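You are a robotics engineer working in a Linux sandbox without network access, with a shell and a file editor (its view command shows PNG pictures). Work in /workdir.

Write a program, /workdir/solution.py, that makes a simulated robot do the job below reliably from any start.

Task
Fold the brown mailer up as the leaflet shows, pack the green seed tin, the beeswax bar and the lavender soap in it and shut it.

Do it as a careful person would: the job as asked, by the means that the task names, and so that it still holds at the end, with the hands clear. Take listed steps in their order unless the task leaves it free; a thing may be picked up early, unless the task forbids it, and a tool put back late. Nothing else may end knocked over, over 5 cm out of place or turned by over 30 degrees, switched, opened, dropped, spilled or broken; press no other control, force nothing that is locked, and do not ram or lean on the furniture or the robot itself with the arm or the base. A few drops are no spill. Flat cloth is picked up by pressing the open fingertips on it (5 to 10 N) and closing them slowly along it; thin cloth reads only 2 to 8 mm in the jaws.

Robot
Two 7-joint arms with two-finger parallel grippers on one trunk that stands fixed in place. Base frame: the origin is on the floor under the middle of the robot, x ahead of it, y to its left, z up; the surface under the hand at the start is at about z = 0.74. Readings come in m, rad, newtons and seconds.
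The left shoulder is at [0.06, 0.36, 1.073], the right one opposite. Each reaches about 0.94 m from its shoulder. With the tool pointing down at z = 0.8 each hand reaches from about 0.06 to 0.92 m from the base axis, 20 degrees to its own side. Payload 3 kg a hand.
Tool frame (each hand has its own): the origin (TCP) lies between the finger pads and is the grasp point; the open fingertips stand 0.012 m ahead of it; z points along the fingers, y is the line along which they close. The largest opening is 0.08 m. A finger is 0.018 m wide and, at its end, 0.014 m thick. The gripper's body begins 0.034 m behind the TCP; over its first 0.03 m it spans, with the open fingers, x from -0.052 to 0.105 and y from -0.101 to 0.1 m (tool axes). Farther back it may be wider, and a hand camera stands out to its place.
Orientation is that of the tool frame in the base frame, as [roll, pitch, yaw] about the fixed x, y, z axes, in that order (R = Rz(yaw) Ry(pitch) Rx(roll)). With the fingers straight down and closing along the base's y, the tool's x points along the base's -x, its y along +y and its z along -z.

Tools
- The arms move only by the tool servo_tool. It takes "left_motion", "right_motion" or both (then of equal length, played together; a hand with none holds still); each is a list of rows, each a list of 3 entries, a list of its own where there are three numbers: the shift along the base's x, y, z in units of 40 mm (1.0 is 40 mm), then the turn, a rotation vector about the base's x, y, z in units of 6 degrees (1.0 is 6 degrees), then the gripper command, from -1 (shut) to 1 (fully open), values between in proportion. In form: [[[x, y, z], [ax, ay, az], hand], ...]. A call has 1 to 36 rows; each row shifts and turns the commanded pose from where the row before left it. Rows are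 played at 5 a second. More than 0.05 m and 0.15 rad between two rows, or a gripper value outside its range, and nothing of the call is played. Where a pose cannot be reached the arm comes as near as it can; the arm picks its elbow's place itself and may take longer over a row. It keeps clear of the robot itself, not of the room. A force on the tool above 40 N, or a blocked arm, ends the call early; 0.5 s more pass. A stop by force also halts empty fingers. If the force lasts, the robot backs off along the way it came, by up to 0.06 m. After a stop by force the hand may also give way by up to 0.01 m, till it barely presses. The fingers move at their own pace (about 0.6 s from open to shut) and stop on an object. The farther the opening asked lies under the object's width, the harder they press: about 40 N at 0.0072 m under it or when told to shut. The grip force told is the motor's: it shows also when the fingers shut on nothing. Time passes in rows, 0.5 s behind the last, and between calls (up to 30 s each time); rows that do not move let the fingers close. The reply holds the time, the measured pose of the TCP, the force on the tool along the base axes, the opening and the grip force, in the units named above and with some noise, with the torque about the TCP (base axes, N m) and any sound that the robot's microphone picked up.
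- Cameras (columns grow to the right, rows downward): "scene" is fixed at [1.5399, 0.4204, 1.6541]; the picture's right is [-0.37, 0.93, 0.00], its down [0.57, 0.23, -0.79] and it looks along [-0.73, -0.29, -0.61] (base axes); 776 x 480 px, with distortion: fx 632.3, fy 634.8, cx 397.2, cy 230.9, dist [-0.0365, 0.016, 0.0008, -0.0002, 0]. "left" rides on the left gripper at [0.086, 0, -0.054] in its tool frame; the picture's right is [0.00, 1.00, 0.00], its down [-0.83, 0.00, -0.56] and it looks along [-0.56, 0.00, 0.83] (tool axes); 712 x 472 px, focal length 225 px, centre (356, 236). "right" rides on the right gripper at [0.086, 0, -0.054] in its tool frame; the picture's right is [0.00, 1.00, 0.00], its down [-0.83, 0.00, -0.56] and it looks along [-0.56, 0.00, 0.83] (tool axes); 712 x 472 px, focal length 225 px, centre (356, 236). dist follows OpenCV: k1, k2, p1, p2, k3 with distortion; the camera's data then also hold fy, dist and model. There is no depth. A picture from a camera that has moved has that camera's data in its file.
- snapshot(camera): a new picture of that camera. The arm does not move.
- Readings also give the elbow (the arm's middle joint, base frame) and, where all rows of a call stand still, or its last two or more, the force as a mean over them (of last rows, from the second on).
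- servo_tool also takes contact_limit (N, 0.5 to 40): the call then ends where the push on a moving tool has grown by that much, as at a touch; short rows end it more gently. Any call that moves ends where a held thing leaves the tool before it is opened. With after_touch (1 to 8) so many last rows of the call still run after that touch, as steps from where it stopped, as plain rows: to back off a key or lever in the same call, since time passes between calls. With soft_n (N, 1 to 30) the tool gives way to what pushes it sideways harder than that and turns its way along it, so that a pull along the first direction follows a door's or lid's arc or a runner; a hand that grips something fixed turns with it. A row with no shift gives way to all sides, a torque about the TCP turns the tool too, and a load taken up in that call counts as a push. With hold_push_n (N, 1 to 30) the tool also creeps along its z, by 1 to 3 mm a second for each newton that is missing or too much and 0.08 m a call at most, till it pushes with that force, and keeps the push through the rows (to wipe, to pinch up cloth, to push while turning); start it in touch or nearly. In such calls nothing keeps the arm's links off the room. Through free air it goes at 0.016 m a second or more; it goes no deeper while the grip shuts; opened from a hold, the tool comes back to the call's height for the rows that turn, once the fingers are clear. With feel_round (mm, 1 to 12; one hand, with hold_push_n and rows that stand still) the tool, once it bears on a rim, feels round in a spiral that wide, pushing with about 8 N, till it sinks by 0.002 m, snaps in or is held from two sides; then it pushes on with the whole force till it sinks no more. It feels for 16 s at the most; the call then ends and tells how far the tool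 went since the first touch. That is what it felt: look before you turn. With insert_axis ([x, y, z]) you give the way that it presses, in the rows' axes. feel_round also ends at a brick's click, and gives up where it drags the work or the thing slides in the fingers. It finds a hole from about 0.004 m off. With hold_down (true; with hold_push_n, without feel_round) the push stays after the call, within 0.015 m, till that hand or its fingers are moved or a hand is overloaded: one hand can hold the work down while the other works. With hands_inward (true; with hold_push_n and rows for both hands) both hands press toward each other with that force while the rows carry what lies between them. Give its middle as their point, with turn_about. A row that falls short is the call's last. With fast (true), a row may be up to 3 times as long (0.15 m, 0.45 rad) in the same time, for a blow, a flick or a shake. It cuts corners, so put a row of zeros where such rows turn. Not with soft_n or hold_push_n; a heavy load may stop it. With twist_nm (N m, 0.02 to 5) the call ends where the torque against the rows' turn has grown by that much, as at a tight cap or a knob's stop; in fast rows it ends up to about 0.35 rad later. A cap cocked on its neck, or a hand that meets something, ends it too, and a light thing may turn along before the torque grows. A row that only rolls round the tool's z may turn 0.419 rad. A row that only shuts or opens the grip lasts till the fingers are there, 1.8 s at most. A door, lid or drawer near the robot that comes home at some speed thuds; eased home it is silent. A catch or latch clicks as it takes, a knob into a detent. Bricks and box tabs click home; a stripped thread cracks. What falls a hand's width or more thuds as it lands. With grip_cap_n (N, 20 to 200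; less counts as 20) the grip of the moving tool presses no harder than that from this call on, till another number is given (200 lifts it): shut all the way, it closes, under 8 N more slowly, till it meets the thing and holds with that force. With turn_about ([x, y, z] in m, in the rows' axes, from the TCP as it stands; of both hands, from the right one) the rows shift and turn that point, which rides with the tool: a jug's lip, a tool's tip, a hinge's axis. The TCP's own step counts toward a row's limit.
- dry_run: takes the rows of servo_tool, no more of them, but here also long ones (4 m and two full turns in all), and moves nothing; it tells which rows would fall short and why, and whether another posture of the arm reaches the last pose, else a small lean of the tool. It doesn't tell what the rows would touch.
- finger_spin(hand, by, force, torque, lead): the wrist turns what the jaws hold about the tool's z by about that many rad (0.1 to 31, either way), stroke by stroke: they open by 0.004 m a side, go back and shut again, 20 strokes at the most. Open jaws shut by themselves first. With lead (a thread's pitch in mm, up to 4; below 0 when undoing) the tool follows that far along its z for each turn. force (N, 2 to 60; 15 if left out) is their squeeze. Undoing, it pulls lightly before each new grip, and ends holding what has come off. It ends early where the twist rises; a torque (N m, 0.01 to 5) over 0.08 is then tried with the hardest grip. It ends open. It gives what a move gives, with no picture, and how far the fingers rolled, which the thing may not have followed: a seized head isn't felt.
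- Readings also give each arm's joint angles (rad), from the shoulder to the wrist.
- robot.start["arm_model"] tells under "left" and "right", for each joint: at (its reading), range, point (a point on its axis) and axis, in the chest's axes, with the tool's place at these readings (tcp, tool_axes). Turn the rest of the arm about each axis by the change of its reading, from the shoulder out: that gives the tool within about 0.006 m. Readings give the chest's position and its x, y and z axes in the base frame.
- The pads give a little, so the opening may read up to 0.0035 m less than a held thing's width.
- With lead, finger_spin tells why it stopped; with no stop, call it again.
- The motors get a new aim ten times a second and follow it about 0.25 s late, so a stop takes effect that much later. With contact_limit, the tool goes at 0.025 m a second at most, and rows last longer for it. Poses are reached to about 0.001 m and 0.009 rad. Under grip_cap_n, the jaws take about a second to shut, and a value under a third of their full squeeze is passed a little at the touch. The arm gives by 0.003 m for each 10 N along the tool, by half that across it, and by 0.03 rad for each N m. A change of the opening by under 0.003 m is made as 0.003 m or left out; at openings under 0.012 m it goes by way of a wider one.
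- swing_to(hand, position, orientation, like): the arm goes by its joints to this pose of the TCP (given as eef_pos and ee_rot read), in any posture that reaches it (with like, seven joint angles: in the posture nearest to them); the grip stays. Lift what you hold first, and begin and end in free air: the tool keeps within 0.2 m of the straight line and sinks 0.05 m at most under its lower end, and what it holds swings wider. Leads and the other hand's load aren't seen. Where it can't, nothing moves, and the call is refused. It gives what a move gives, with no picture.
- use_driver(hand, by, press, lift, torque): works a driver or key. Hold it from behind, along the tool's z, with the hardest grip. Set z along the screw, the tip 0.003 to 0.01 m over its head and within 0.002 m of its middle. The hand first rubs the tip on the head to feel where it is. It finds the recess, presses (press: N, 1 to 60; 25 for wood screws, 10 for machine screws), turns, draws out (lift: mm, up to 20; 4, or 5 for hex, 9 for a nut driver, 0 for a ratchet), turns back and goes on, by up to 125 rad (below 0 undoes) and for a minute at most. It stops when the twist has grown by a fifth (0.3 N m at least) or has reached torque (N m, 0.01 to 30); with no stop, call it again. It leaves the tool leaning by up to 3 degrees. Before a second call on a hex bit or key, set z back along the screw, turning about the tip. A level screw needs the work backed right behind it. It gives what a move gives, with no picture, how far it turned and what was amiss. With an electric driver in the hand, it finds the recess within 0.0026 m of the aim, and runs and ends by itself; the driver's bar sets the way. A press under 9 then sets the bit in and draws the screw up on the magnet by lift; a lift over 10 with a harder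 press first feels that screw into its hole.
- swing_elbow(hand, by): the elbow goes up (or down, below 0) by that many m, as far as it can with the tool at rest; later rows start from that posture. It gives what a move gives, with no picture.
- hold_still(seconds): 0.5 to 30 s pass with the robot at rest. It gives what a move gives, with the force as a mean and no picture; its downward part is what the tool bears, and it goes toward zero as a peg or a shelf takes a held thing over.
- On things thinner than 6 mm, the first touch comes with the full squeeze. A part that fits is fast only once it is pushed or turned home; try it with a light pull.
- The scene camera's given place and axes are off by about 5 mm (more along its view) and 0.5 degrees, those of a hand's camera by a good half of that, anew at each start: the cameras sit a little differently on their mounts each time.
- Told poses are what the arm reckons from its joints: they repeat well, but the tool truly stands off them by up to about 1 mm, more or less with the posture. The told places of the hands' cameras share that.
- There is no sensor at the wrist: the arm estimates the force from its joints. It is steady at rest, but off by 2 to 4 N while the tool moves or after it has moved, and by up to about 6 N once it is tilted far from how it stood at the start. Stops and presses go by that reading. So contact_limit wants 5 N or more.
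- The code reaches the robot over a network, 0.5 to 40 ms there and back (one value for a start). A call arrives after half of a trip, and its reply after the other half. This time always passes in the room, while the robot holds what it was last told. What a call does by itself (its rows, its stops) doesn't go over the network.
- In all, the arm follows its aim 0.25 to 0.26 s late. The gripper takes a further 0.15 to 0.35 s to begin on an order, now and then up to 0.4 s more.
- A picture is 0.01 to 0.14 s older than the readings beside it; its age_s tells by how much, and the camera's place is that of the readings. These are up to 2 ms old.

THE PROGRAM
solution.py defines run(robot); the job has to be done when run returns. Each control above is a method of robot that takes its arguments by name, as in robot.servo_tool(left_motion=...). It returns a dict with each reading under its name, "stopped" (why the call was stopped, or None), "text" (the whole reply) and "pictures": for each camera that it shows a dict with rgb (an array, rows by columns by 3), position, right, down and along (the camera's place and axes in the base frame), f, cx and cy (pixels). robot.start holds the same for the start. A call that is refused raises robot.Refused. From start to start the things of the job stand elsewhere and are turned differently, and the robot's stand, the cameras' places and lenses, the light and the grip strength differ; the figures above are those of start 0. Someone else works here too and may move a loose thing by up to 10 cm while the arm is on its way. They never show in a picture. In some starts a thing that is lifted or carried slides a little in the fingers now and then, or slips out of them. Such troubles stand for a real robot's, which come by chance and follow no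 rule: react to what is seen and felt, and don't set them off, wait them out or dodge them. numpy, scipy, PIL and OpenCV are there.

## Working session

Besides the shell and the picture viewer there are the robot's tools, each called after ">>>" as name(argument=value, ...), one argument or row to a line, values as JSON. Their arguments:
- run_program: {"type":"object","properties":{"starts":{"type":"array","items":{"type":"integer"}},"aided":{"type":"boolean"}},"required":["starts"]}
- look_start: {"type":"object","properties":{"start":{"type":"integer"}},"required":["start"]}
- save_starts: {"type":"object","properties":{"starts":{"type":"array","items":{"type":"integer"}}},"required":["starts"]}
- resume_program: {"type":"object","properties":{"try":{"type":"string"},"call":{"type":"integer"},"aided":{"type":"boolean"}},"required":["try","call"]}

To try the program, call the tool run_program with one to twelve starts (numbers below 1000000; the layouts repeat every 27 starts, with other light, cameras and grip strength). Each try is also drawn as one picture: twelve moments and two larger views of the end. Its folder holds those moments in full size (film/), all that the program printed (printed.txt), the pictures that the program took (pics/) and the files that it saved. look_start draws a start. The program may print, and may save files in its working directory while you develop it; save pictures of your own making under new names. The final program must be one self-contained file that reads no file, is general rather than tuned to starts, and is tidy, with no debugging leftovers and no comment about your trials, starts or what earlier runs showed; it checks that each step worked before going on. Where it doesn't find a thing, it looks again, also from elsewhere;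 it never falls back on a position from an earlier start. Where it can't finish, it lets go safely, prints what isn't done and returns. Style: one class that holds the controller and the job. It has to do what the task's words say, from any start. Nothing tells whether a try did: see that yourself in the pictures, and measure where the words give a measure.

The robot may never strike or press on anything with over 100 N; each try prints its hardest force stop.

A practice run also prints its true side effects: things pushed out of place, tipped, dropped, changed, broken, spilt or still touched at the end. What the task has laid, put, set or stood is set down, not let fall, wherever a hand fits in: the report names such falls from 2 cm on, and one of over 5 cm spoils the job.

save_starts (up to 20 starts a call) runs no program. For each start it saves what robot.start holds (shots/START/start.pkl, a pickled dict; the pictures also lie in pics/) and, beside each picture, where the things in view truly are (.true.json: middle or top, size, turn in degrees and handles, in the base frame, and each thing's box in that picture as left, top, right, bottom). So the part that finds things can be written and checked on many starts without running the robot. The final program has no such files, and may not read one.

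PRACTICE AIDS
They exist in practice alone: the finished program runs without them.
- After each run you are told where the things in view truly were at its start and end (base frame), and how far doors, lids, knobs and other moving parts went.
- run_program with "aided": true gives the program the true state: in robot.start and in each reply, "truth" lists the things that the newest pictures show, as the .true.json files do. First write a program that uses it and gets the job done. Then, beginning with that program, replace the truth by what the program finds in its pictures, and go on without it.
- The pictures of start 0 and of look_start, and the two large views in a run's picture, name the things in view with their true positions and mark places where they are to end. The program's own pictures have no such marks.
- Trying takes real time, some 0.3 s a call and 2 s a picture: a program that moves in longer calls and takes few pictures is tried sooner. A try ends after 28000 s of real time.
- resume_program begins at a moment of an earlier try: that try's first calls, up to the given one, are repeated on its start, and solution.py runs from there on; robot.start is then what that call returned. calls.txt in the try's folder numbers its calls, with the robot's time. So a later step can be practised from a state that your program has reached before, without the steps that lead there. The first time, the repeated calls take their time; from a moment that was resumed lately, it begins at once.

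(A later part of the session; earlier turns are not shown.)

>>> run_program(
  starts=[10,28,29,32,35,36,40,43,44,45,46,47],
  aided=true,
)

```text
start 10: the program ran to its end; ended at 1117 s after 680 calls; force stops 0; side effects: none; picture: runs/075_start10/film.png
truly, at the start (base frame, m): brown mailer middle [0.545, 0.191, 0.741], turned 180.0 degrees; green seed tin middle [0.851, 0.013, 0.748], turned 18.0 degrees; brown mailer inside top [0.545, 0.187, 0.743], turned 180.0 degrees; beeswax bar middle [0.904, 0.13, 0.748], turned 138.0 degrees; lavender soap middle [0.284, 0.092, 0.749], turned 176.0 degrees; mailer leaflet middle [0.582, -0.213, 0.873], turned -179.0 degrees; brown mailer tuck flap middle [0.545, -0.043, 0.741], turned to -0.0 degrees (shut 90.0, open 0.0); brown mailer right lid wing middle [0.442, 0.032, 0.741], turned to 0.0 degrees (shut 90.0, open 0.0); brown mailer lid middle [0.545, 0.032, 0.741], turned to -0.0 degrees (shut 90.0, open 0.0); brown mailer front wall middle [0.545, 0.271, 0.741], turned to 0.0 degrees (shut 90.0, open 0.0); brown mailer right back ear middle [0.433, 0.112, 0.741], turned to 0.0 degrees (shut 90.0, open 0.0); brown mailer back wall middle [0.545, 0.111, 0.741], turned to -0.0 degrees (shut 90.0, open 0.0); brown mailer right front ear middle [0.433, 0.27, 0.741], turned to -0.0 degrees (shut 90.0, open 0.0); brown mailer left lid wing middle [0.648, 0.031, 0.741], turned to 0.0 degrees (shut 90.0, open 0.0); brown mailer left front ear middle [0.658, 0.27, 0.741], turned to -0.0 degrees (shut 90.0, open 0.0); brown mailer right outer wall middle [0.423, 0.191, 0.741], turned to -0.0 degrees (shut 90.0, open 0.0)
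truly, at the end (base frame, m): brown mailer middle [0.537, 0.138, 0.741], turned 0.0 degrees; mailer leaflet middle [0.582, -0.213, 0.873], turned -179.0 degrees; brown mailer left wall top middle [0.447, 0.138, 0.799], turned to 91.4 degrees (shut 90.0, open 0.0); brown mailer back wall middle [0.537, 0.189, 0.771], turned to 91.1 degrees (shut 90.0, open 0.0); brown mailer front wall middle [0.537, 0.086, 0.77], turned to 89.4 degrees (shut 90.0, open 0.0); brown mailer lid middle [0.537, 0.138, 0.797], turned to 91.5 degrees (shut 90.0, open 0.0); brown mailer left inner wall middle [0.451, 0.138, 0.771], turned to 87.9 degrees (shut 90.0, open 0.0); brown mailer left outer wall middle [0.444, 0.138, 0.771], turned to 89.5 degrees (shut 90.0, open 0.0); brown mailer right wall top middle [0.627, 0.138, 0.8], turned to 89.4 degrees (shut 90.0, open 0.0); brown mailer right lid wing middle [0.617, 0.139, 0.776], turned to 95.5 degrees (shut 90.0, open 0.0); brown mailer right inner wall middle [0.624, 0.138, 0.771], turned to 89.9 degrees (shut 90.0, open 0.0); brown mailer right outer wall middle [0.631, 0.138, 0.771], turned to 89.5 degrees (shut 90.0, open 0.0)
truly, parts that move: brown mailer tuck flap turns from 90 (shut) to 0 (open) degrees: -0 at the start, -1.6 to 119 on the way, 88 at the end; brown mailer right lid wing turns from 90 (shut) to 0 (open) degrees: 0 at the start, -1.5 to 160.4 on the way, 95.5 at the end; brown mailer lid turns from 90 (shut) to 0 (open) degrees: -0 at the start, -44.9 to 91.5 on the way, 91.5 at the end; brown mailer front wall turns from 90 (shut) to 0 (open) degrees: 0 at the start, 0 to 144.4 on the way, 89.4 at the end; brown mailer right back ear turns from 90 (shut) to 0 (open) degrees: 0 at the start, -49.9 to 163.3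 on the way, 89.4 at the end; brown mailer back wall turns from 90 (shut) to 0 (open) degrees: -0 at the start, -0 to 153.5 on the way, 91.1 at the end; brown mailer right front ear turns from 90 (shut) to 0 (open) degrees: -0 at the start, -18 to 161.7 on the way, 89.4 at the end; brown mailer left lid wing turns from 90 (shut) to 0 (open) degrees: 0 at the start, -0.2 to 161.5 on the way, 95.6 at the end
The mailer is folded, packed and shut.

start 28: the program ran to its end; ended at 1046 s after 615 calls; force stops 1, the hardest at 40 N; side effects: none; picture: runs/075_start28/film.png
truly, at the start (base frame, m): brown mailer middle [0.607, -0.03, 0.741], turned 135.0 degrees; green seed tin middle [0.809, 0.01, 0.748], turned -3.0 degrees; brown mailer inside top [0.604, -0.033, 0.743], turned 135.0 degrees; beeswax bar middle [0.854, -0.142, 0.748], turned -111.0 degrees; lavender soap middle [0.304, -0.028, 0.749], turned 96.0 degrees; mailer leaflet middle [0.632, -0.379, 0.873], turned 176.0 degrees; brown mailer left lid wing middle [0.567, -0.216, 0.741], turned to 0.0 degrees (shut 90.0, open 0.0); brown mailer tuck flap middle [0.441, -0.196, 0.741], turned to -0.0 degrees (shut 90.0, open 0.0); brown mailer lid middle [0.494, -0.143, 0.741], turned to -0.0 degrees (shut 90.0, open 0.0); brown mailer left back ear middle [0.631, -0.165, 0.741], turned to 0.0 degrees (shut 90.0, open 0.0); brown mailer right front ear middle [0.583, 0.106, 0.741], turned to -0.0 degrees (shut 90.0, open 0.0); brown mailer back wall middle [0.55, -0.087, 0.741], turned to -0.0 degrees (shut 90.0, open 0.0); brown mailer right lid wing middle [0.421, -0.07, 0.741], turned to 0.0 degrees (shut 90.0, open 0.0); brown mailer right inner wall middle [0.475,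 0.102, 0.741], turned to -0.0 degrees (shut 90.0, open 0.0); brown mailer right wall top middle [0.497, 0.08, 0.741], turned to -0.0 degrees (shut 90.0, open 0.0); brown mailer right outer wall middle [0.52, 0.057, 0.741], turned to -0.0 degrees (shut 90.0, open 0.0)
truly, at the end (base frame, m): brown mailer middle [0.558, 0.034, 0.741], turned 1.0 degrees; brown mailer left wall top middle [0.468, 0.033, 0.799], turned to 91.4 degrees (shut 90.0, open 0.0); brown mailer back wall middle [0.558, 0.085, 0.771], turned to 90.6 degrees (shut 90.0, open 0.0); brown mailer lid middle [0.558, 0.035, 0.798], turned to 91.5 degrees (shut 90.0, open 0.0); brown mailer front wall middle [0.559, -0.018, 0.77], turned to 89.2 degrees (shut 90.0, open 0.0); brown mailer tuck flap middle [0.559, -0.015, 0.77], turned to 88.0 degrees (shut 90.0, open 0.0); mailer leaflet middle [0.632, -0.379, 0.873], turned 176.0 degrees; brown mailer left inner wall middle [0.472, 0.033, 0.771], turned to 87.9 degrees (shut 90.0, open 0.0); brown mailer left outer wall middle [0.465, 0.032, 0.771], turned to 89.5 degrees (shut 90.0, open 0.0); brown mailer right wall top middle [0.648, 0.035, 0.8], turned to 89.6 degrees (shut 90.0, open 0.0); brown mailer right lid wing middle [0.638, 0.036, 0.777], turned to 94.8 degrees (shut 90.0, open 0.0); brown mailer right inner wall middle [0.645, 0.035, 0.771], turned to 89.7 degrees (shut 90.0, open 0.0); brown mailer right outer wall middle [0.652, 0.035, 0.771], turned to 89.5 degrees (shut 90.0, open 0.0)
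truly, parts that move: brown mailer left lid wing turns from 90 (shut) to 0 (open) degrees: 0 at the start, -0.1 to 156.2 on the way, 93.1 at the end; brown mailer tuck flap turns from 90 (shut) to 0 (open) degrees: -0 at the start, -1.4 to 115.7 on the way, 88 at the end; brown mailer lid turns from 90 (shut) to 0 (open) degrees: -0 at the start, -50.3 to 91.5 on the way, 91.5 at the end; brown mailer left back ear turns from 90 (shut) to 0 (open) degrees: 0 at the start, -50.3 to 163.5 on the way, 89.5 at the end; brown mailer right front ear turns from 90 (shut) to 0 (open) degrees: -0 at the start, -23.7 to 161.2 on the way, 89.4 at the end; brown mailer back wall turns from 90 (shut) to 0 (open) degrees: -0 at the start, -0 to 153.8 on the way, 90.6 at the end; brown mailer right lid wing turns from 90 (shut) to 0 (open) degrees: 0 at the start, -1.1 to 159.6 on the way, 94.8 at the end; brown mailer right inner wall turns from 90 (shut) to 0 (open) degrees: -0 at the start, -0.3 to 109 on the way, 89.7 at the end
The mailer is folded, packed and shut.

start 29: the program ran to its end; ended at 1075 s after 637 calls; force stops 0; side effects: none; picture: runs/075_start29/film.png
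truly, at the start (base frame, m): brown mailer middle [0.541, 0.11, 0.741], turned 174.0 degrees; green seed tin middle [0.789, -0.007, 0.748], turned -174.0 degrees; brown mailer inside top [0.54, 0.106, 0.743], turned 174.0 degrees; beeswax bar middle [0.888, 0.148, 0.748], turned 100.0 degrees; lavender soap middle [0.35, -0.038, 0.749], turned -101.0 degrees; brown mailer front wall middle [0.55, 0.189, 0.741], turned to 0.0 degrees (shut 90.0, open 0.0); brown mailer right front ear middle [0.438, 0.2, 0.741], turned to -0.0 degrees (shut 90.0, open 0.0); mailer leaflet middle [0.503, -0.322, 0.873], turned -172.0 degrees; brown mailer left front ear middle [0.661, 0.176, 0.741], turned to -0.0 degrees (shut 90.0, open 0.0); brown mailer right outer wall middle [0.419, 0.123, 0.741], turned to -0.0 degrees (shut 90.0, open 0.0); brown mailer right wall top middle [0.387, 0.126, 0.741], turned to -0.0 degrees (shut 90.0, open 0.0); brown mailer tuck flap middle [0.515, -0.124, 0.741], turned to -0.0 degrees (shut 90.0, open 0.0); brown mailer right inner wall middle [0.356, 0.13, 0.741], turned to -0.0 degrees (shut 90.0, open 0.0); brown mailer left lid wing middle [0.626, -0.061, 0.741], turned to 0.0 degrees (shut 90.0, open 0.0); brown mailer lid middle [0.523, -0.049, 0.741], turned to -0.0 degrees (shut 90.0, open 0.0); brown mailer left outer wall middle [0.663, 0.096, 0.741], turned to -0.0 degrees (shut 90.0, open 0.0)
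truly, at the end (base frame, m): brown mailer middle [0.563, 0.087, 0.741], turned 0.0 degrees; mailer leaflet middle [0.503, -0.322, 0.873], turned -172.0 degrees; brown mailer left wall top middle [0.473, 0.087, 0.8], turned to 89.8 degrees (shut 90.0, open 0.0); brown mailer back wall middle [0.563, 0.138, 0.771], turned to 90.1 degrees (shut 90.0, open 0.0); brown mailer tuck flap middle [0.563, 0.038, 0.773], turned to 89.1 degrees (shut 90.0, open 0.0); brown mailer lid middle [0.563, 0.088, 0.799], turned to 90.4 degrees (shut 90.0, open 0.0); brown mailer front wall middle [0.563, 0.035, 0.77], turned to 89.8 degrees (shut 90.0, open 0.0); brown mailer left inner wall middle [0.477, 0.087, 0.771], turned to 89.5 degrees (shut 90.0, open 0.0); brown mailer left outer wall middle [0.47, 0.087, 0.771], turned to 89.5 degrees (shut 90.0, open 0.0); brown mailer right wall top middle [0.653, 0.087, 0.8], turned to 89.9 degrees (shut 90.0, open 0.0); brown mailer right lid wing middle [0.645, 0.088, 0.778], turned to 91.5 degrees (shut 90.0, open 0.0); brown mailer right inner wall middle [0.649, 0.087, 0.771], turned to 89.3 degrees (shut 90.0, open 0.0); brown mailer right outer wall middle [0.657, 0.087, 0.771], turned to 89.5 degrees (shut 90.0, open 0.0)
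truly, parts that move: brown mailer front wall turns from 90 (shut) to 0 (open) degrees: 0 at the start, 0 to 145.2 on the way, 89.8 at the end; brown mailer right front ear turns from 90 (shut) to 0 (open) degrees: -0 at the start, -20.1 to 165 on the way, 89.5 at the end; brown mailer left front ear turns from 90 (shut) to 0 (open) degrees: -0 at the start, -20.1 to 165.1 on the way, 89.4 at the end; brown mailer right outer wall turns from 90 (shut) to 0 (open) degrees: -0 at the start, -0 to 90.6 on the way, 89.5 at the end; brown mailer right wall top turns from 90 (shut) to 0 (open) degrees: -0 at the start, -0.3 to 98.8 on the way, 89.9 at the end; brown mailer tuck flap turns from 90 (shut) to 0 (open) degrees: -0 at the start, -1.2 to 115.2 on the way, 89.1 at the end; brown mailer right inner wall turns from 90 (shut) to 0 (open) degrees: -0 at the start, -0.3 to 109 on the way, 89.3 at the end; brown mailer left lid wing turns from 90 (shut) to 0 (open) degrees: 0 at the start, 0 to 155.4 on the way, 92.6 at the end
laying the blank out: a pose is out of reach
The mailer is folded, packed and shut.

start 32: the program ran to its end; ended at 322 s after 262 calls; force stops 0; side effects: none; picture: runs/075_start32/film.png
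truly, at the start (base frame, m): brown mailer middle [0.7, 0.003, 0.741], turned 104.0 degrees; green seed tin middle [0.863, 0.087, 0.748], turned -116.0 degrees; brown mailer inside top [0.696, 0.002, 0.743], turned 104.0 degrees; beeswax bar middle [0.889, -0.113, 0.748], turned -174.0 degrees; lavender soap middle [0.322, 0.147, 0.749], turned 72.0 degrees; brown mailer right inner wall middle [0.654, 0.184, 0.741], turned to -0.0 degrees (shut 90.0, open 0.0); brown mailer right wall top middle [0.662, 0.153, 0.741], turned to -0.0 degrees (shut 90.0, open 0.0); brown mailer right back ear middle [0.595, 0.093, 0.741], turned to 0.0 degrees (shut 90.0, open 0.0); brown mailer right outer wall middle [0.67, 0.122, 0.741], turned to -0.0 degrees (shut 90.0, open 0.0); mailer leaflet middle [0.519, -0.369, 0.873], turned -179.0 degrees; brown mailer right lid wing middle [0.519, 0.064, 0.741], turned to 0.0 degrees (shut 90.0, open 0.0); brown mailer left lid wing middle [0.57, -0.136, 0.741], turned to 0.0 degrees (shut 90.0, open 0.0); brown mailer tuck flap middle [0.472, -0.055, 0.741], turned to -0.0 degrees (shut 90.0, open 0.0); brown mailer lid middle [0.545, -0.036, 0.741], turned to -0.0 degrees (shut 90.0, open 0.0); brown mailer right front ear middle [0.749, 0.131, 0.741], turned to -0.0 degrees (shut 90.0, open 0.0); brown mailer left back ear middle [0.65, -0.125, 0.741], turned to 0.0 degrees (shut 90.0, open 0.0)
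truly, at the end (base frame, m): brown mailer middle [0.585, 0.014, 0.741], turned 41.0 degrees; green seed tin middle [0.356, -0.15, 0.748], turned -146.0 degrees; brown mailer inside top [0.582, 0.017, 0.743], turned 41.0 degrees; beeswax bar middle [0.283, 0.043, 0.748], turned -174.0 degrees; lavender soap middle [0.296, -0.046, 0.749], turned 72.0 degrees; mailer leaflet middle [0.519, -0.369, 0.873], turned -179.0 degrees; brown mailer right lid wing middle [0.558, 0.202, 0.742], turned to 0.0 degrees (shut 90.0, open 0.0); brown mailer left front ear middle [0.552, -0.119, 0.742], turned to 0.0 degrees (shut 90.0, open 0.0); brown mailer lid middle [0.48, 0.134, 0.741], turned to 0.0 degrees (shut 90.0, open 0.0); brown mailer tuck flap middle [0.431, 0.191, 0.742], turned to 0.0 degrees (shut 90.0, open 0.0); brown mailer left inner wall middle [0.445, -0.108, 0.742], turned to 0.0 degrees (shut 90.0, open 0.0); brown mailer left wall top middle [0.468, -0.088, 0.742], turned to -0.0 degrees (shut 90.0, open 0.0); brown mailer right back ear middle [0.618, 0.147, 0.742], turned to 0.0 degrees (shut 90.0, open 0.0); brown mailer left outer wall middle [0.493, -0.066, 0.742], turned to 0.0 degrees (shut 90.0, open 0.0); brown mailer back wall middle [0.532, 0.075, 0.741], turned to -0.0 degrees (shut 90.0, open 0.0); brown mailer front wall middle [0.638, -0.046, 0.742], turned to 0.0 degrees (shut 90.0, open 0.0)
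truly, parts that move: brown mailer right inner wall turns from 90 (shut) to 0 (open) degrees: -0 at the start, -0 to -0 on the way, 0 at the end; brown mailer right wall top turns from 90 (shut) to 0 (open) degrees: -0 at the start, -0.1 to -0 on the way, -0.1 at the end; brown mailer right back ear turns from 90 (shut) to 0 (open) degrees: 0 at the start, 0 to 0 on the way, 0 at the end; brown mailer right outer wall turns from 90 (shut) to 0 (open) degrees: -0 at the start, -0 to -0 on the way, 0 at the end; brown mailer right lid wing turns from 90 (shut) to 0 (open) degrees: 0 at the start, 0 to 0 on the way, 0 at the end; brown mailer left lid wing turns from 90 (shut) to 0 (open) degrees: 0 at the start, 0 to 0 on the way, 0 at the end; brown mailer tuck flap turns from 90 (shut) to 0 (open) degrees: -0 at the start, -0 to -0 on the way, 0 at the end; brown mailer lid turns from 90 (shut) to 0 (open) degrees: -0 at the start, -0 to -0 on the way, 0 at the end
laying the blank out: a pose is out of reach
laying the blank out: a pose is out of reach
laying the blank out: a pose is out of reach
laying the blank out: a pose is out of reach
laying the blank out: a pose is out of reach
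laying the blank out: a pose is out of reach
Not done: laying the blank out, raising the front wall, creasing the back wall, standing both walls up, folding the ears in, folding the ears in, locking a side wall, locking a side wall, folding a wing, folding a wing, folding the tuck flap, packing the lavender soap, packing the green seed tin, packing the beeswax bar, shutting the lid

start 35: the program ran to its end; ended at 1007 s after 583 calls; force stops 0; side effects: none; picture: runs/075_start35/film.png
truly, at the start (base frame, m): brown mailer middle [0.523, 0.143, 0.741], turned -135.0 degrees; green seed tin middle [0.845, 0.244, 0.748], turned 173.0 degrees; brown mailer inside top [0.526, 0.14, 0.743], turned -135.0 degrees; beeswax bar middle [0.805, 0.147, 0.748], turned -176.0 degrees; lavender soap middle [0.285, 0.121, 0.749], turned 9.0 degrees; brown mailer left front ear middle [0.547, 0.278, 0.741], turned to -0.0 degrees (shut 90.0, open 0.0); brown mailer left inner wall middle [0.655, 0.274, 0.741], turned to -0.0 degrees (shut 90.0, open 0.0); brown mailer right inner wall middle [0.391, 0.012, 0.741], turned to -0.0 degrees (shut 90.0, open 0.0); brown mailer left wall top middle [0.633, 0.252, 0.741], turned to -0.0 degrees (shut 90.0, open 0.0); brown mailer right wall top middle [0.413, 0.034, 0.741], turned to -0.0 degrees (shut 90.0, open 0.0); brown mailer left outer wall middle [0.61, 0.229, 0.741], turned to -0.0 degrees (shut 90.0, open 0.0); brown mailer right outer wall middle [0.436, 0.057, 0.741], turned to -0.0 degrees (shut 90.0, open 0.0); brown mailer right back ear middle [0.499, 0.008, 0.741], turned to 0.0 degrees (shut 90.0, open 0.0); brown mailer front wall middle [0.467, 0.2, 0.741], turned to 0.0 degrees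 (shut 90.0, open 0.0); brown mailer right lid wing middle [0.562, -0.043, 0.741], turned to 0.0 degrees (shut 90.0, open 0.0); brown mailer right front ear middle [0.388, 0.12, 0.741], turned to -0.0 degrees (shut 90.0, open 0.0)
truly, at the end (base frame, m): brown mailer middle [0.551, 0.117, 0.741], turned 0.0 degrees; mailer leaflet middle [0.65, -0.26, 0.873], turned 178.0 degrees; brown mailer left wall top middle [0.461, 0.118, 0.799], turned to 90.7 degrees (shut 90.0, open 0.0); brown mailer back wall middle [0.551, 0.168, 0.771], turned to 90.7 degrees (shut 90.0, open 0.0); brown mailer front wall middle [0.551, 0.065, 0.77], turned to 89.3 degrees (shut 90.0, open 0.0); brown mailer lid middle [0.551, 0.118, 0.798], turned to 91.5 degrees (shut 90.0, open 0.0); brown mailer left inner wall middle [0.465, 0.118, 0.771], turned to 88.6 degrees (shut 90.0, open 0.0); brown mailer left outer wall middle [0.457, 0.118, 0.771], turned to 89.5 degrees (shut 90.0, open 0.0); brown mailer right wall top middle [0.641, 0.116, 0.799], turned to 90.5 degrees (shut 90.0, open 0.0); brown mailer right lid wing middle [0.633, 0.118, 0.777], turned to 91.0 degrees (shut 90.0, open 0.0); brown mailer right inner wall middle [0.637, 0.116, 0.771], turned to 88.8 degrees (shut 90.0, open 0.0); brown mailer right outer wall middle [0.645, 0.116, 0.771], turned to 89.5 degrees (shut 90.0, open 0.0)
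truly, parts that move: brown mailer left front ear turns from 90 (shut) to 0 (open) degrees: -0 at the start, -19.3 to 162.6 on the way, 89.4 at the end; brown mailer left inner wall turns from 90 (shut) to 0 (open) degrees: -0 at the start, -0.8 to 109 on the way, 88.6 at the end; brown mailer right inner wall turns from 90 (shut) to 0 (open) degrees: -0 at the start, -0 to 103.3 on the way, 88.8 at the end; brown mailer left wall top turns from 90 (shut) to 0 (open) degrees: -0 at the start, -0.8 to 97.7 on the way, 90.7 at the end; brown mailer right wall top turns from 90 (shut) to 0 (open) degrees: -0 at the start, -0 to 99 on the way, 90.5 at the end; brown mailer left outer wall turns from 90 (shut) to 0 (open) degrees: -0 at the start, -0 to 90.8 on the way, 89.5 at the end; brown mailer right outer wall turns from 90 (shut) to 0 (open) degrees: -0 at the start, -0 to 90.7 on the way, 89.5 at the end; brown mailer right back ear turns from 90 (shut) to 0 (open) degrees: 0 at the start, -48.8 to 165.3 on the way, 89.5 at the end
The mailer is folded, packed and shut.

start 36: the program ran to its end; ended at 291 s after 243 calls; force stops 1, the hardest at 40 N; side effects: none; picture: runs/075_start36/film.png
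truly, at the start (base frame, m): brown mailer middle [0.645, 0.033, 0.741], turned 118.0 degrees; green seed tin middle [0.846, 0.139, 0.748], turned -104.0 degrees; brown mailer inside top [0.642, 0.031, 0.743], turned 118.0 degrees; beeswax bar middle [0.857, -0.002, 0.748], turned -124.0 degrees; lavender soap middle [0.302, 0.1, 0.749], turned -35.0 degrees; brown mailer right inner wall middle [0.557, 0.197, 0.741], turned to -0.0 degrees (shut 90.0, open 0.0); brown mailer left lid wing middle [0.554, -0.133, 0.741], turned to 0.0 degrees (shut 90.0, open 0.0); mailer leaflet middle [0.616, -0.362, 0.873], turned -177.0 degrees; brown mailer right wall top middle [0.572, 0.17, 0.741], turned to -0.0 degrees (shut 90.0, open 0.0); brown mailer tuck flap middle [0.439, -0.078, 0.741], turned to -0.0 degrees (shut 90.0, open 0.0); brown mailer left back ear middle [0.629, -0.103, 0.741], turned to 0.0 degrees (shut 90.0, open 0.0); brown mailer lid middle [0.505, -0.042, 0.741], turned to -0.0 degrees (shut 90.0, open 0.0); brown mailer right outer wall middle [0.587, 0.141, 0.741], turned to -0.0 degrees (shut 90.0, open 0.0); brown mailer right back ear middle [0.522, 0.095, 0.741], turned to 0.0 degrees (shut 90.0, open 0.0); brown mailer back wall middle [0.574, -0.005, 0.741], turned to -0.0 degrees (shut 90.0, open 0.0); brown mailer right front ear middle [0.661, 0.17, 0.741], turned to -0.0 degrees (shut 90.0, open 0.0)
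truly, at the end (base frame, m): brown mailer middle [0.585, 0.04, 0.741], turned 43.0 degrees; green seed tin middle [0.321, -0.072, 0.748], turned -135.0 degrees; brown mailer inside top [0.583, 0.043, 0.743], turned 43.0 degrees; beeswax bar middle [0.288, 0.015, 0.748], turned -125.0 degrees; lavender soap middle [0.299, 0.103, 0.749], turned -29.0 degrees; mailer leaflet middle [0.616, -0.362, 0.873], turned -177.0 degrees; brown mailer right lid wing middle [0.552, 0.227, 0.742], turned to 0.0 degrees (shut 90.0, open 0.0); brown mailer left front ear middle [0.557, -0.094, 0.742], turned to 0.0 degrees (shut 90.0, open 0.0); brown mailer lid middle [0.477, 0.157, 0.741], turned to -0.0 degrees (shut 90.0, open 0.0); brown mailer tuck flap middle [0.426, 0.212, 0.742], turned to 0.0 degrees (shut 90.0, open 0.0); brown mailer left inner wall middle [0.449, -0.087, 0.742], turned to 0.0 degrees (shut 90.0, open 0.0); brown mailer left wall top middle [0.472, -0.065, 0.742], turned to -0.0 degrees (shut 90.0, open 0.0); brown mailer right back ear middle [0.614, 0.174, 0.742], turned to 0.0 degrees (shut 90.0, open 0.0); brown mailer left outer wall middle [0.496, -0.043, 0.742], turned to 0.0 degrees (shut 90.0, open 0.0); brown mailer back wall middle [0.531, 0.099, 0.742], turned to 0.0 degrees (shut 90.0, open 0.0); brown mailer front wall middle [0.64, -0.019, 0.742], turned to 0.0 degrees (shut 90.0, open 0.0)
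truly, parts that move: brown mailer right inner wall turns from 90 (shut) to 0 (open) degrees: -0 at the start, -0 to -0 on the way, 0 at the end; brown mailer left lid wing turns from 90 (shut) to 0 (open) degrees: 0 at the start, 0 to 0 on the way, 0 at the end; brown mailer right wall top turns from 90 (shut) to 0 (open) degrees: -0 at the start, -0 to -0 on the way, -0 at the end; brown mailer tuck flap turns from 90 (shut) to 0 (open) degrees: -0 at the start, -0 to -0 on the way, 0 at the end; brown mailer left back ear turns from 90 (shut) to 0 (open) degrees: 0 at the start, 0 to 0.1 on the way, 0.1 at the end; brown mailer lid turns from 90 (shut) to 0 (open) degrees: -0 at the start, -0 to -0 on the way, -0 at the end; brown mailer right outer wall turns from 90 (shut) to 0 (open) degrees: -0 at the start, -0 to -0 on the way, 0 at the end; brown mailer right back ear turns from 90 (shut) to 0 (open) degrees: 0 at the start, 0 to 0 on the way, 0 at the end
laying the blank out: stopped in row 14 (left hand): the force on the tool passed its limit at 40 N (the readings are from after the stop); the commanded pose is now the measured one
laying the blank out: a pose is out of reach
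laying the blank out: a pose is out of reach
laying the blank out: a pose is out of reach
laying the blank out: a pose is out of reach
laying the blank out: a pose is out of reach
Not done: laying the blank out, raising the front wall, creasing the back wall, standing both walls up, folding the ears in, folding the ears in, locking a side wall, locking a side wall, folding a wing, folding a wing, folding the tuck flap, packing the lavender soap, packing the green seed tin, packing the beeswax bar, shutting the lid

start 40: the program ran to its end; ended at 1138 s after 676 calls; force stops 1, the hardest at 40 N; side effects: none; picture: runs/075_start40/film.png
truly, at the start (base frame, m): brown mailer middle [0.588, 0.027, 0.741], turned -146.0 degrees; green seed tin middle [0.818, 0.054, 0.748], turned -135.0 degrees; brown mailer inside top [0.59, 0.023, 0.743], turned -146.0 degrees; beeswax bar middle [0.87, -0.088, 0.748], turned -5.0 degrees; lavender soap middle [0.343, 0.036, 0.749], turned -20.0 degrees; mailer leaflet middle [0.641, -0.344, 0.873], turned -175.0 degrees; brown mailer right lid wing middle [0.591, -0.164, 0.741], turned to 0.0 degrees (shut 90.0, open 0.0); brown mailer right back ear middle [0.539, -0.102, 0.741], turned to 0.0 degrees (shut 90.0, open 0.0); brown mailer left front ear middle [0.638, 0.155, 0.741], turned to -0.0 degrees (shut 90.0, open 0.0); brown mailer right inner wall middle [0.433, -0.077, 0.741], turned to -0.0 degrees (shut 90.0, open 0.0); brown mailer lid middle [0.677, -0.106, 0.741], turned to -0.0 degrees (shut 90.0, open 0.0); brown mailer right wall top middle [0.459, -0.059, 0.741], turned to -0.0 degrees (shut 90.0, open 0.0); brown mailer tuck flap middle [0.719, -0.169, 0.741], turned to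 -0.0 degrees (shut 90.0, open 0.0); brown mailer right outer wall middle [0.486, -0.042, 0.741], turned to -0.0 degrees (shut 90.0, open 0.0); brown mailer left inner wall middle [0.743, 0.13, 0.741], turned to -0.0 degrees (shut 90.0, open 0.0); brown mailer left wall top middle [0.717, 0.113, 0.741], turned to -0.0 degrees (shut 90.0, open 0.0)
truly, at the end (base frame, m): brown mailer middle [0.562, 0.09, 0.741], turned 0.0 degrees; brown mailer left wall top middle [0.471, 0.09, 0.799], turned to 91.1 degrees (shut 90.0, open 0.0); brown mailer back wall middle [0.561, 0.141, 0.771], turned to 90.7 degrees (shut 90.0, open 0.0); brown mailer front wall middle [0.562, 0.038, 0.77], turned to 89.4 degrees (shut 90.0, open 0.0); brown mailer lid middle [0.562, 0.091, 0.798], turned to 91.5 degrees (shut 90.0, open 0.0); brown mailer tuck flap middle [0.562, 0.041, 0.77], turned to 88.0 degrees (shut 90.0, open 0.0); brown mailer left lid wing middle [0.481, 0.091, 0.777], turned to 92.9 degrees (shut 90.0, open 0.0); mailer leaflet middle [0.641, -0.344, 0.873], turned -175.0 degrees; brown mailer left outer wall middle [0.468, 0.09, 0.771], turned to 89.5 degrees (shut 90.0, open 0.0); brown mailer right wall top middle [0.652, 0.09, 0.8], turned to 89.6 degrees (shut 90.0, open 0.0); brown mailer right inner wall middle [0.648, 0.09, 0.771], turned to 89.7 degrees (shut 90.0, open 0.0); brown mailer right outer wall middle [0.655, 0.09, 0.771], turned to 89.5 degrees (shut 90.0, open 0.0)
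truly, parts that move: brown mailer right lid wing turns from 90 (shut) to 0 (open) degrees: 0 at the start, -1.2 to 154.2 on the way, 91.2 at the end; brown mailer right back ear turns from 90 (shut) to 0 (open) degrees: 0 at the start, -53.1 to 163 on the way, 89.5 at the end; brown mailer left front ear turns from 90 (shut) to 0 (open) degrees: -0 at the start, -22.7 to 163 on the way, 89.4 at the end; brown mailer right inner wall turns from 90 (shut) to 0 (open) degrees: -0 at the start, -0 to 108.3 on the way, 89.7 at the end; brown mailer lid turns from 90 (shut) to 0 (open) degrees: -0 at the start, -44.3 to 91.5 on the way, 91.5 at the end; brown mailer right wall top turns from 90 (shut) to 0 (open) degrees: -0 at the start, -0 to 99 on the way, 89.6 at the end; brown mailer tuck flap turns from 90 (shut) to 0 (open) degrees: -0 at the start, -2.5 to 115.2 on the way, 88 at the end; brown mailer right outer wall turns from 90 (shut) to 0 (open) degrees: -0 at the start, -0 to 90.6 on the way, 89.5 at the end
making room: the beeswax bar slipped out of the jaws
The mailer is folded, packed and shut.

start 43: the program ran to its end; ended at 1141 s after 674 calls; force stops 4, the hardest at 46 N; side effects: none; picture: runs/075_start43/film.png
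truly, at the start (base frame, m): brown mailer middle [0.59, 0.124, 0.741], turned 162.0 degrees; green seed tin middle [0.851, 0.144, 0.748], turned 99.0 degrees; brown mailer inside top [0.589, 0.12, 0.743], turned 162.0 degrees; beeswax bar middle [0.93, 0.239, 0.748], turned -90.0 degrees; lavender soap middle [0.371, -0.048, 0.749], turned -180.0 degrees; mailer leaflet middle [0.551, -0.257, 0.873], turned -176.0 degrees; brown mailer right front ear middle [0.507, 0.233, 0.741], turned to -0.0 degrees (shut 90.0, open 0.0); brown mailer tuck flap middle [0.519, -0.1, 0.741], turned to -0.0 degrees (shut 90.0, open 0.0); brown mailer front wall middle [0.615, 0.2, 0.741], turned to 0.0 degrees (shut 90.0, open 0.0); brown mailer lid middle [0.542, -0.028, 0.741], turned to -0.0 degrees (shut 90.0, open 0.0); brown mailer left lid wing middle [0.64, -0.06, 0.741], turned to 0.0 degrees (shut 90.0, open 0.0); brown mailer right outer wall middle [0.474, 0.161, 0.741], turned to -0.0 degrees (shut 90.0, open 0.0); brown mailer right wall top middle [0.443, 0.171, 0.741], turned to -0.0 degrees (shut 90.0, open 0.0); brown mailer right inner wall middle [0.413, 0.18, 0.741], turned to -0.0 degrees (shut 90.0, open 0.0); brown mailer right lid wing middle [0.444, 0.003, 0.741], turned to 0.0 degrees (shut 90.0, open 0.0); brown mailer back wall middle [0.566, 0.047, 0.741], turned to -0.0 degrees (shut 90.0, open 0.0)
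truly, at the end (base frame, m): brown mailer middle [0.552, 0.124, 0.741], turned -1.0 degrees; mailer leaflet middle [0.551, -0.257, 0.873], turned -176.0 degrees; brown mailer left wall top middle [0.461, 0.126, 0.8], turned to 89.3 degrees (shut 90.0, open 0.0); brown mailer back wall middle [0.552, 0.176, 0.771], turned to 90.4 degrees (shut 90.0, open 0.0); brown mailer front wall middle [0.551, 0.072, 0.77], turned to 89.2 degrees (shut 90.0, open 0.0); brown mailer lid middle [0.552, 0.126, 0.798], turned to 91.5 degrees (shut 90.0, open 0.0); brown mailer tuck flap middle [0.551, 0.076, 0.771], turned to 88.0 degrees (shut 90.0, open 0.0); brown mailer left inner wall middle [0.465, 0.126, 0.771], turned to 90.0 degrees (shut 90.0, open 0.0); brown mailer left outer wall middle [0.458, 0.126, 0.771], turned to 89.5 degrees (shut 90.0, open 0.0); brown mailer right wall top middle [0.642, 0.123, 0.799], turned to 90.8 degrees (shut 90.0, open 0.0); brown mailer right lid wing middle [0.632, 0.125, 0.777], turned to 94.2 degrees (shut 90.0, open 0.0); brown mailer right inner wall middle [0.638, 0.123, 0.771], turned to 88.5 degrees (shut 90.0, open 0.0); brown mailer right outer wall middle [0.645, 0.123, 0.771], turned to 89.5 degrees (shut 90.0, open 0.0)
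truly, parts that move: brown mailer right front ear turns from 90 (shut) to 0 (open) degrees: -0 at the start, -21.6 to 162 on the way, 89.4 at the end; brown mailer tuck flap turns from 90 (shut) to 0 (open) degrees: -0 at the start, -1.6 to 116.8 on the way, 88 at the end; brown mailer front wall turns from 90 (shut) to 0 (open) degrees: 0 at the start, 0 to 145.8 on the way, 89.2 at the end; brown mailer lid turns from 90 (shut) to 0 (open) degrees: -0 at the start, -44.1 to 91.5 on the way, 91.5 at the end; brown mailer left lid wing turns from 90 (shut) to 0 (open) degrees: 0 at the start, 0 to 162.6 on the way, 96.6 at the end; brown mailer right outer wall turns from 90 (shut) to 0 (open) degrees: -0 at the start, -0 to 90.7 on the way, 89.5 at the end; brown mailer right wall top turns from 90 (shut) to 0 (open) degrees: -0 at the start, -0.5 to 98.9 on the way, 90.8 at the end; brown mailer right inner wall turns from 90 (shut) to 0 (open) degrees: -0 at the start, -0.6 to 108.5 on the way, 88.5 at the end
laying the blank out: stopped in row 9 (left hand): the force on the tool passed its limit at 46 N (the readings are from after the stop); the commanded pose is now the measured one
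laying the blank out: stopped in row 1 (left hand): the force on the tool passed its limit at 40 N (the readings are from after the stop); the commanded pose is now the measured one
The mailer is folded, packed and shut.

start 44: the program ran to its end; ended at 967 s after 566 calls; force stops 1, the hardest at 40 N; side effects: none; picture: runs/075_start44/film.png
truly, at the start (base frame, m): brown mailer middle [0.487, -0.079, 0.741], turned 6.0 degrees; green seed tin middle [0.725, 0.111, 0.748], turned 64.0 degrees; brown mailer inside top [0.486, -0.075, 0.743], turned 6.0 degrees; beeswax bar middle [0.821, -0.06, 0.748], turned -86.0 degrees; lavender soap middle [0.266, 0.106, 0.749], turned -95.0 degrees; mailer leaflet middle [0.614, -0.328, 0.873], turned -169.0 degrees; brown mailer right front ear middle [0.606, -0.147, 0.741], turned to -0.0 degrees (shut 90.0, open 0.0); brown mailer front wall middle [0.494, -0.159, 0.741], turned to 0.0 degrees (shut 90.0, open 0.0); brown mailer right lid wing middle [0.574, 0.09, 0.741], turned to 0.0 degrees (shut 90.0, open 0.0); brown mailer right outer wall middle [0.608, -0.067, 0.741], turned to -0.0 degrees (shut 90.0, open 0.0); brown mailer tuck flap middle [0.464, 0.154, 0.741], turned to -0.0 degrees (shut 90.0, open 0.0); brown mailer right wall top middle [0.641, -0.064, 0.741], turned to -0.0 degrees (shut 90.0, open 0.0); brown mailer right inner wall middle [0.672, -0.061, 0.741], turned to -0.0 degrees (shut 90.0, open 0.0); brown mailer left front ear middle [0.382, -0.169, 0.741], turned to -0.0 degrees (shut 90.0, open 0.0); brown mailer lid middle [0.471, 0.08, 0.741], turned to -0.0 degrees (shut 90.0, open 0.0); brown mailer right back ear middle [0.591, 0.011, 0.741], turned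 to 0.0 degrees (shut 90.0, open 0.0)
truly, at the end (base frame, m): brown mailer middle [0.562, 0.094, 0.741], turned 0.0 degrees; brown mailer left wall top middle [0.472, 0.094, 0.8], turned to 89.7 degrees (shut 90.0, open 0.0); brown mailer back wall middle [0.562, 0.146, 0.771], turned to 90.4 degrees (shut 90.0, open 0.0); mailer leaflet middle [0.614, -0.328, 0.873], turned -169.0 degrees; brown mailer front wall middle [0.562, 0.043, 0.77], turned to 89.3 degrees (shut 90.0, open 0.0); brown mailer lid middle [0.562, 0.096, 0.798], turned to 91.5 degrees (shut 90.0, open 0.0); brown mailer tuck flap middle [0.562, 0.046, 0.771], turned to 88.0 degrees (shut 90.0, open 0.0); brown mailer left lid wing middle [0.481, 0.096, 0.777], turned to 92.8 degrees (shut 90.0, open 0.0); brown mailer left outer wall middle [0.469, 0.094, 0.771], turned to 89.5 degrees (shut 90.0, open 0.0); brown mailer right wall top middle [0.652, 0.094, 0.8], turned to 87.8 degrees (shut 90.0, open 0.0); brown mailer right inner wall middle [0.649, 0.094, 0.772], turned to 91.5 degrees (shut 90.0, open 0.0); brown mailer right outer wall middle [0.656, 0.094, 0.771], turned to 89.5 degrees (shut 90.0, open 0.0)
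truly, parts that move: brown mailer right front ear turns from 90 (shut) to 0 (open) degrees: -0 at the start, -25 to 165.1 on the way, 89.4 at the end; brown mailer front wall turns from 90 (shut) to 0 (open) degrees: 0 at the start, 0 to 147.1 on the way, 89.3 at the end; brown mailer right lid wing turns from 90 (shut) to 0 (open) degrees: 0 at the start, -1.1 to 155.8 on the way, 92.8 at the end; brown mailer right outer wall turns from 90 (shut) to 0 (open) degrees: -0 at the start, -0 to 90.7 on the way, 89.5 at the end; brown mailer tuck flap turns from 90 (shut) to 0 (open) degrees: -0 at the start, -1.6 to 116.3 on the way, 88 at the end; brown mailer right wall top turns from 90 (shut) to 0 (open) degrees: -0 at the start, -0.1 to 98.9 on the way, 87.8 at the end; brown mailer right inner wall turns from 90 (shut) to 0 (open) degrees: -0 at the start, -0 to 109.5 on the way, 91.5 at the end; brown mailer left front ear turns from 90 (shut) to 0 (open) degrees: -0 at the start, -25 to 164.2 on the way, 89.4 at the end
The mailer is folded, packed and shut.

start 45: the program ran to its end; ended at 1087 s after 632 calls; force stops 1, the hardest at 40 N; side effects: none; picture: runs/075_start45/film.png
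truly, at the start (base frame, m): brown mailer middle [0.575, 0.044, 0.741], turned 178.0 degrees; green seed tin middle [0.854, 0.013, 0.748], turned 99.0 degrees; brown mailer inside top [0.574, 0.04, 0.743], turned 178.0 degrees; beeswax bar middle [0.755, -0.164, 0.748], turned 63.0 degrees; lavender soap middle [0.279, 0.073, 0.749], turned -74.0 degrees; mailer leaflet middle [0.555, -0.358, 0.873], turned 180.0 degrees; brown mailer tuck flap middle [0.565, -0.191, 0.741], turned to -0.0 degrees (shut 90.0, open 0.0); brown mailer front wall middle [0.578, 0.124, 0.741], turned to 0.0 degrees (shut 90.0, open 0.0); brown mailer lid middle [0.568, -0.116, 0.741], turned to -0.0 degrees (shut 90.0, open 0.0); brown mailer right front ear middle [0.465, 0.127, 0.741], turned to -0.0 degrees (shut 90.0, open 0.0); brown mailer left lid wing middle [0.671, -0.12, 0.741], turned to 0.0 degrees (shut 90.0, open 0.0); brown mailer left front ear middle [0.69, 0.118, 0.741], turned to -0.0 degrees (shut 90.0, open 0.0); brown mailer right lid wing middle [0.465, -0.112, 0.741], turned to 0.0 degrees (shut 90.0, open 0.0); brown mailer back wall middle [0.571, -0.037, 0.741], turned to -0.0 degrees (shut 90.0, open 0.0); brown mailer right outer wall middle [0.452, 0.049, 0.741], turned to -0.0 degrees (shut 90.0, open 0.0); brown mailer left back ear middle [0.684, -0.04, 0.741], turned to 0.0 degrees (shut 90.0, open 0.0)
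truly, at the end (base frame, m): brown mailer middle [0.56, 0.091, 0.741], turned 0.0 degrees; brown mailer left wall top middle [0.47, 0.091, 0.8], turned to 89.6 degrees (shut 90.0, open 0.0); brown mailer back wall middle [0.56, 0.142, 0.771], turned to 91.0 degrees (shut 90.0, open 0.0); brown mailer front wall middle [0.56, 0.04, 0.77], turned to 89.3 degrees (shut 90.0, open 0.0); brown mailer lid middle [0.56, 0.092, 0.797], turned to 91.5 degrees (shut 90.0, open 0.0); mailer leaflet middle [0.555, -0.358, 0.873], turned 180.0 degrees; brown mailer left lid wing middle [0.48, 0.093, 0.776], turned to 94.7 degrees (shut 90.0, open 0.0); brown mailer left outer wall middle [0.467, 0.091, 0.771], turned to 89.5 degrees (shut 90.0, open 0.0); brown mailer right wall top middle [0.65, 0.092, 0.799], turned to 90.6 degrees (shut 90.0, open 0.0); brown mailer right inner wall middle [0.647, 0.092, 0.771], turned to 88.7 degrees (shut 90.0, open 0.0); brown mailer right outer wall middle [0.654, 0.092, 0.771], turned to 89.5 degrees (shut 90.0, open 0.0)
truly, parts that move: brown mailer tuck flap turns from 90 (shut) to 0 (open) degrees: -0 at the start, -0.1 to 117.2 on the way, 88 at the end; brown mailer front wall turns from 90 (shut) to 0 (open) degrees: 0 at the start, -0.3 to 147.5 on the way, 89.3 at the end; brown mailer lid turns from 90 (shut) to 0 (open) degrees: -0 at the start, -51.7 to 91.5 on the way, 91.5 at the end; brown mailer right front ear turns from 90 (shut) to 0 (open) degrees: -0 at the start, -26.3 to 162.2 on the way, 89.4 at the end; brown mailer left lid wing turns from 90 (shut) to 0 (open) degrees: 0 at the start, 0 to 159.2 on the way, 94.7 at the end; brown mailer left front ear turns from 90 (shut) to 0 (open) degrees: -0 at the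 start, -26.3 to 160.9 on the way, 89.4 at the end; brown mailer right lid wing turns from 90 (shut) to 0 (open) degrees: 0 at the start, -0.8 to 159.3 on the way, 94.7 at the end; brown mailer back wall turns from 90 (shut) to 0 (open) degrees: -0 at the start, -0 to 149.4 on the way, 91 at the end
The mailer is folded, packed and shut.

start 46: the program ran to its end; ended at 1112 s after 672 calls; force stops 0; side effects: none; picture: runs/075_start46/film.png
truly, at the start (base frame, m): brown mailer middle [0.56, 0.09, 0.741], turned -171.0 degrees; green seed tin middle [0.852, -0.109, 0.748], turned -169.0 degrees; brown mailer inside top [0.561, 0.086, 0.743], turned -171.0 degrees; beeswax bar middle [0.875, -0.016, 0.748], turned 159.0 degrees; lavender soap middle [0.286, 0.109, 0.749], turned -126.0 degrees; mailer leaflet middle [0.698, -0.326, 0.873], turned -179.0 degrees; brown mailer front wall middle [0.547, 0.169, 0.741], turned to 0.0 degrees (shut 90.0, open 0.0); brown mailer tuck flap middle [0.598, -0.142, 0.741], turned to -0.0 degrees (shut 90.0, open 0.0); brown mailer left front ear middle [0.659, 0.186, 0.741], turned to -0.0 degrees (shut 90.0, open 0.0); brown mailer right front ear middle [0.437, 0.15, 0.741], turned to -0.0 degrees (shut 90.0, open 0.0); brown mailer lid middle [0.586, -0.068, 0.741], turned to -0.0 degrees (shut 90.0, open 0.0); brown mailer right lid wing middle [0.484, -0.085, 0.741], turned to 0.0 degrees (shut 90.0, open 0.0); brown mailer left outer wall middle [0.681, 0.109, 0.741], turned to -0.0 degrees (shut 90.0, open 0.0); brown mailer right outer wall middle [0.439, 0.07, 0.741], turned to -0.0 degrees (shut 90.0, open 0.0); brown mailer left lid wing middle [0.688, -0.052, 0.741], turned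 to 0.0 degrees (shut 90.0, open 0.0); brown mailer left wall top middle [0.713, 0.114, 0.741], turned to -0.0 degrees (shut 90.0, open 0.0)
truly, at the end (base frame, m): brown mailer middle [0.561, 0.082, 0.741], turned -1.0 degrees; brown mailer left wall top middle [0.471, 0.083, 0.8], turned to 89.8 degrees (shut 90.0, open 0.0); brown mailer back wall middle [0.562, 0.133, 0.771], turned to 90.8 degrees (shut 90.0, open 0.0); brown mailer front wall middle [0.561, 0.03, 0.77], turned to 89.3 degrees (shut 90.0, open 0.0); brown mailer lid middle [0.561, 0.082, 0.798], turned to 91.5 degrees (shut 90.0, open 0.0); brown mailer tuck flap middle [0.561, 0.033, 0.77], turned to 88.0 degrees (shut 90.0, open 0.0); brown mailer left inner wall middle [0.475, 0.083, 0.771], turned to 89.5 degrees (shut 90.0, open 0.0); brown mailer left outer wall middle [0.468, 0.083, 0.771], turned to 89.5 degrees (shut 90.0, open 0.0); brown mailer right wall top middle [0.652, 0.08, 0.8], turned to 89.5 degrees (shut 90.0, open 0.0); mailer leaflet middle [0.698, -0.326, 0.873], turned -179.0 degrees; brown mailer right lid wing middle [0.642, 0.082, 0.776], turned to 94.2 degrees (shut 90.0, open 0.0); brown mailer right inner wall middle [0.648, 0.08, 0.771], turned to 89.8 degrees (shut 90.0, open 0.0); brown mailer right outer wall middle [0.655, 0.08, 0.771], turned to 89.5 degrees (shut 90.0, open 0.0)
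truly, parts that move: brown mailer front wall turns from 90 (shut) to 0 (open) degrees: 0 at the start, 0 to 144.8 on the way, 89.3 at the end; brown mailer tuck flap turns from 90 (shut) to 0 (open) degrees: -0 at the start, -1 to 116.2 on the way, 88 at the end; brown mailer left front ear turns from 90 (shut) to 0 (open) degrees: -0 at the start, -19 to 163 on the way, 89.4 at the end; brown mailer right front ear turns from 90 (shut) to 0 (open) degrees: -0 at the start, -19 to 162 on the way, 89.4 at the end; brown mailer lid turns from 90 (shut) to 0 (open) degrees: -0 at the start, -47.1 to 91.5 on the way, 91.5 at the end; brown mailer right lid wing turns from 90 (shut) to 0 (open) degrees: 0 at the start, -1 to 158.1 on the way, 94.2 at the end; brown mailer left outer wall turns from 90 (shut) to 0 (open) degrees: -0 at the start, -0.8 to 90.9 on the way, 89.5 at the end; brown mailer right outer wall turns from 90 (shut) to 0 (open) degrees: -0 at the start, -0 to 90.6 on the way, 89.5 at the end
solution.py:627: RuntimeWarning: overflow encountered in multiply
  return cv2.distanceTransform((~mask).astype(np.uint8), cv2.DIST_L2, 5) * CELL
The mailer is folded, packed and shut.

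start 47: the program ran to its end; ended at 1050 s after 607 calls; force stops 0; side effects: none; picture: runs/075_start47/film.png
truly, at the start (base frame, m): brown mailer middle [0.517, 0.049, 0.741], turned -123.0 degrees; green seed tin middle [0.803, -0.132, 0.748], turned 101.0 degrees; brown mailer inside top [0.52, 0.047, 0.743], turned -123.0 degrees; beeswax bar middle [0.912, 0.123, 0.748], turned 3.0 degrees; lavender soap middle [0.271, 0.072, 0.749], turned 176.0 degrees; brown mailer right back ear middle [0.522, -0.088, 0.741], turned to 0.0 degrees (shut 90.0, open 0.0); brown mailer right lid wing middle [0.595, -0.124, 0.741], turned to 0.0 degrees (shut 90.0, open 0.0); mailer leaflet middle [0.645, -0.333, 0.873], turned -172.0 degrees; brown mailer right wall top middle [0.433, -0.081, 0.741], turned to -0.0 degrees (shut 90.0, open 0.0); brown mailer right outer wall middle [0.451, -0.054, 0.741], turned to -0.0 degrees (shut 90.0, open 0.0); brown mailer right inner wall middle [0.416, -0.108, 0.741], turned to -0.0 degrees (shut 90.0, open 0.0); brown mailer left front ear middle [0.511, 0.186, 0.741], turned to -0.0 degrees (shut 90.0, open 0.0); brown mailer back wall middle [0.585, 0.005, 0.741], turned to -0.0 degrees (shut 90.0, open 0.0); brown mailer lid middle [0.651, -0.037, 0.741], turned to -0.0 degrees (shut 90.0, open 0.0); brown mailer left outer wall middle [0.583, 0.152, 0.741], turned to -0.0 degrees (shut 90.0, open 0.0); brown mailer left wall top middle [0.601, 0.179, 0.741], turned to -0.0 degrees (shut 90.0, open 0.0)
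truly, at the end (base frame, m): brown mailer middle [0.563, 0.093, 0.741], turned -1.0 degrees; brown mailer left wall top middle [0.472, 0.095, 0.799], turned to 92.5 degrees (shut 90.0, open 0.0); brown mailer back wall middle [0.563, 0.145, 0.771], turned to 90.5 degrees (shut 90.0, open 0.0); brown mailer lid middle [0.563, 0.094, 0.798], turned to 91.3 degrees (shut 90.0, open 0.0); brown mailer front wall middle [0.562, 0.042, 0.77], turned to 89.3 degrees (shut 90.0, open 0.0); brown mailer tuck flap middle [0.562, 0.045, 0.771], turned to 88.2 degrees (shut 90.0, open 0.0); mailer leaflet middle [0.645, -0.333, 0.873], turned -172.0 degrees; brown mailer left inner wall middle [0.476, 0.095, 0.771], turned to 86.8 degrees (shut 90.0, open 0.0); brown mailer left outer wall middle [0.469, 0.095, 0.771], turned to 89.5 degrees (shut 90.0, open 0.0); brown mailer right wall top middle [0.653, 0.092, 0.8], turned to 90.1 degrees (shut 90.0, open 0.0); brown mailer right lid wing middle [0.643, 0.094, 0.777], turned to 93.0 degrees (shut 90.0, open 0.0); brown mailer right inner wall middle [0.649, 0.092, 0.771], turned to 89.2 degrees (shut 90.0, open 0.0); brown mailer right outer wall middle [0.656, 0.092, 0.771], turned to 89.5 degrees (shut 90.0, open 0.0)
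truly, parts that move: brown mailer right back ear turns from 90 (shut) to 0 (open) degrees: 0 at the start, -45 to 161.6 on the way, 89.4 at the end; brown mailer right lid wing turns from 90 (shut) to 0 (open) degrees: 0 at the start, -0.9 to 156.2 on the way, 93 at the end; brown mailer right wall top turns from 90 (shut) to 0 (open) degrees: -0 at the start, -0 to 98.9 on the way, 90.1 at the end; brown mailer right outer wall turns from 90 (shut) to 0 (open) degrees: -0 at the start, -0 to 90.6 on the way, 89.5 at the end; brown mailer right inner wall turns from 90 (shut) to 0 (open) degrees: -0 at the start, -0 to 108.1 on the way, 89.2 at the end; brown mailer left front ear turns from 90 (shut) to 0 (open) degrees: -0 at the start, -19 to 162 on the way, 89.4 at the end; brown mailer back wall turns from 90 (shut) to 0 (open) degrees: -0 at the start, -0 to 152.3 on the way, 90.5 at the end; brown mailer lid turns from 90 (shut) to 0 (open) degrees: -0 at the start, -46.1 to 91.3 on the way, 91.3 at the end
making room: the green seed tin slipped out of the jaws
The mailer is folded, packed and shut.
```

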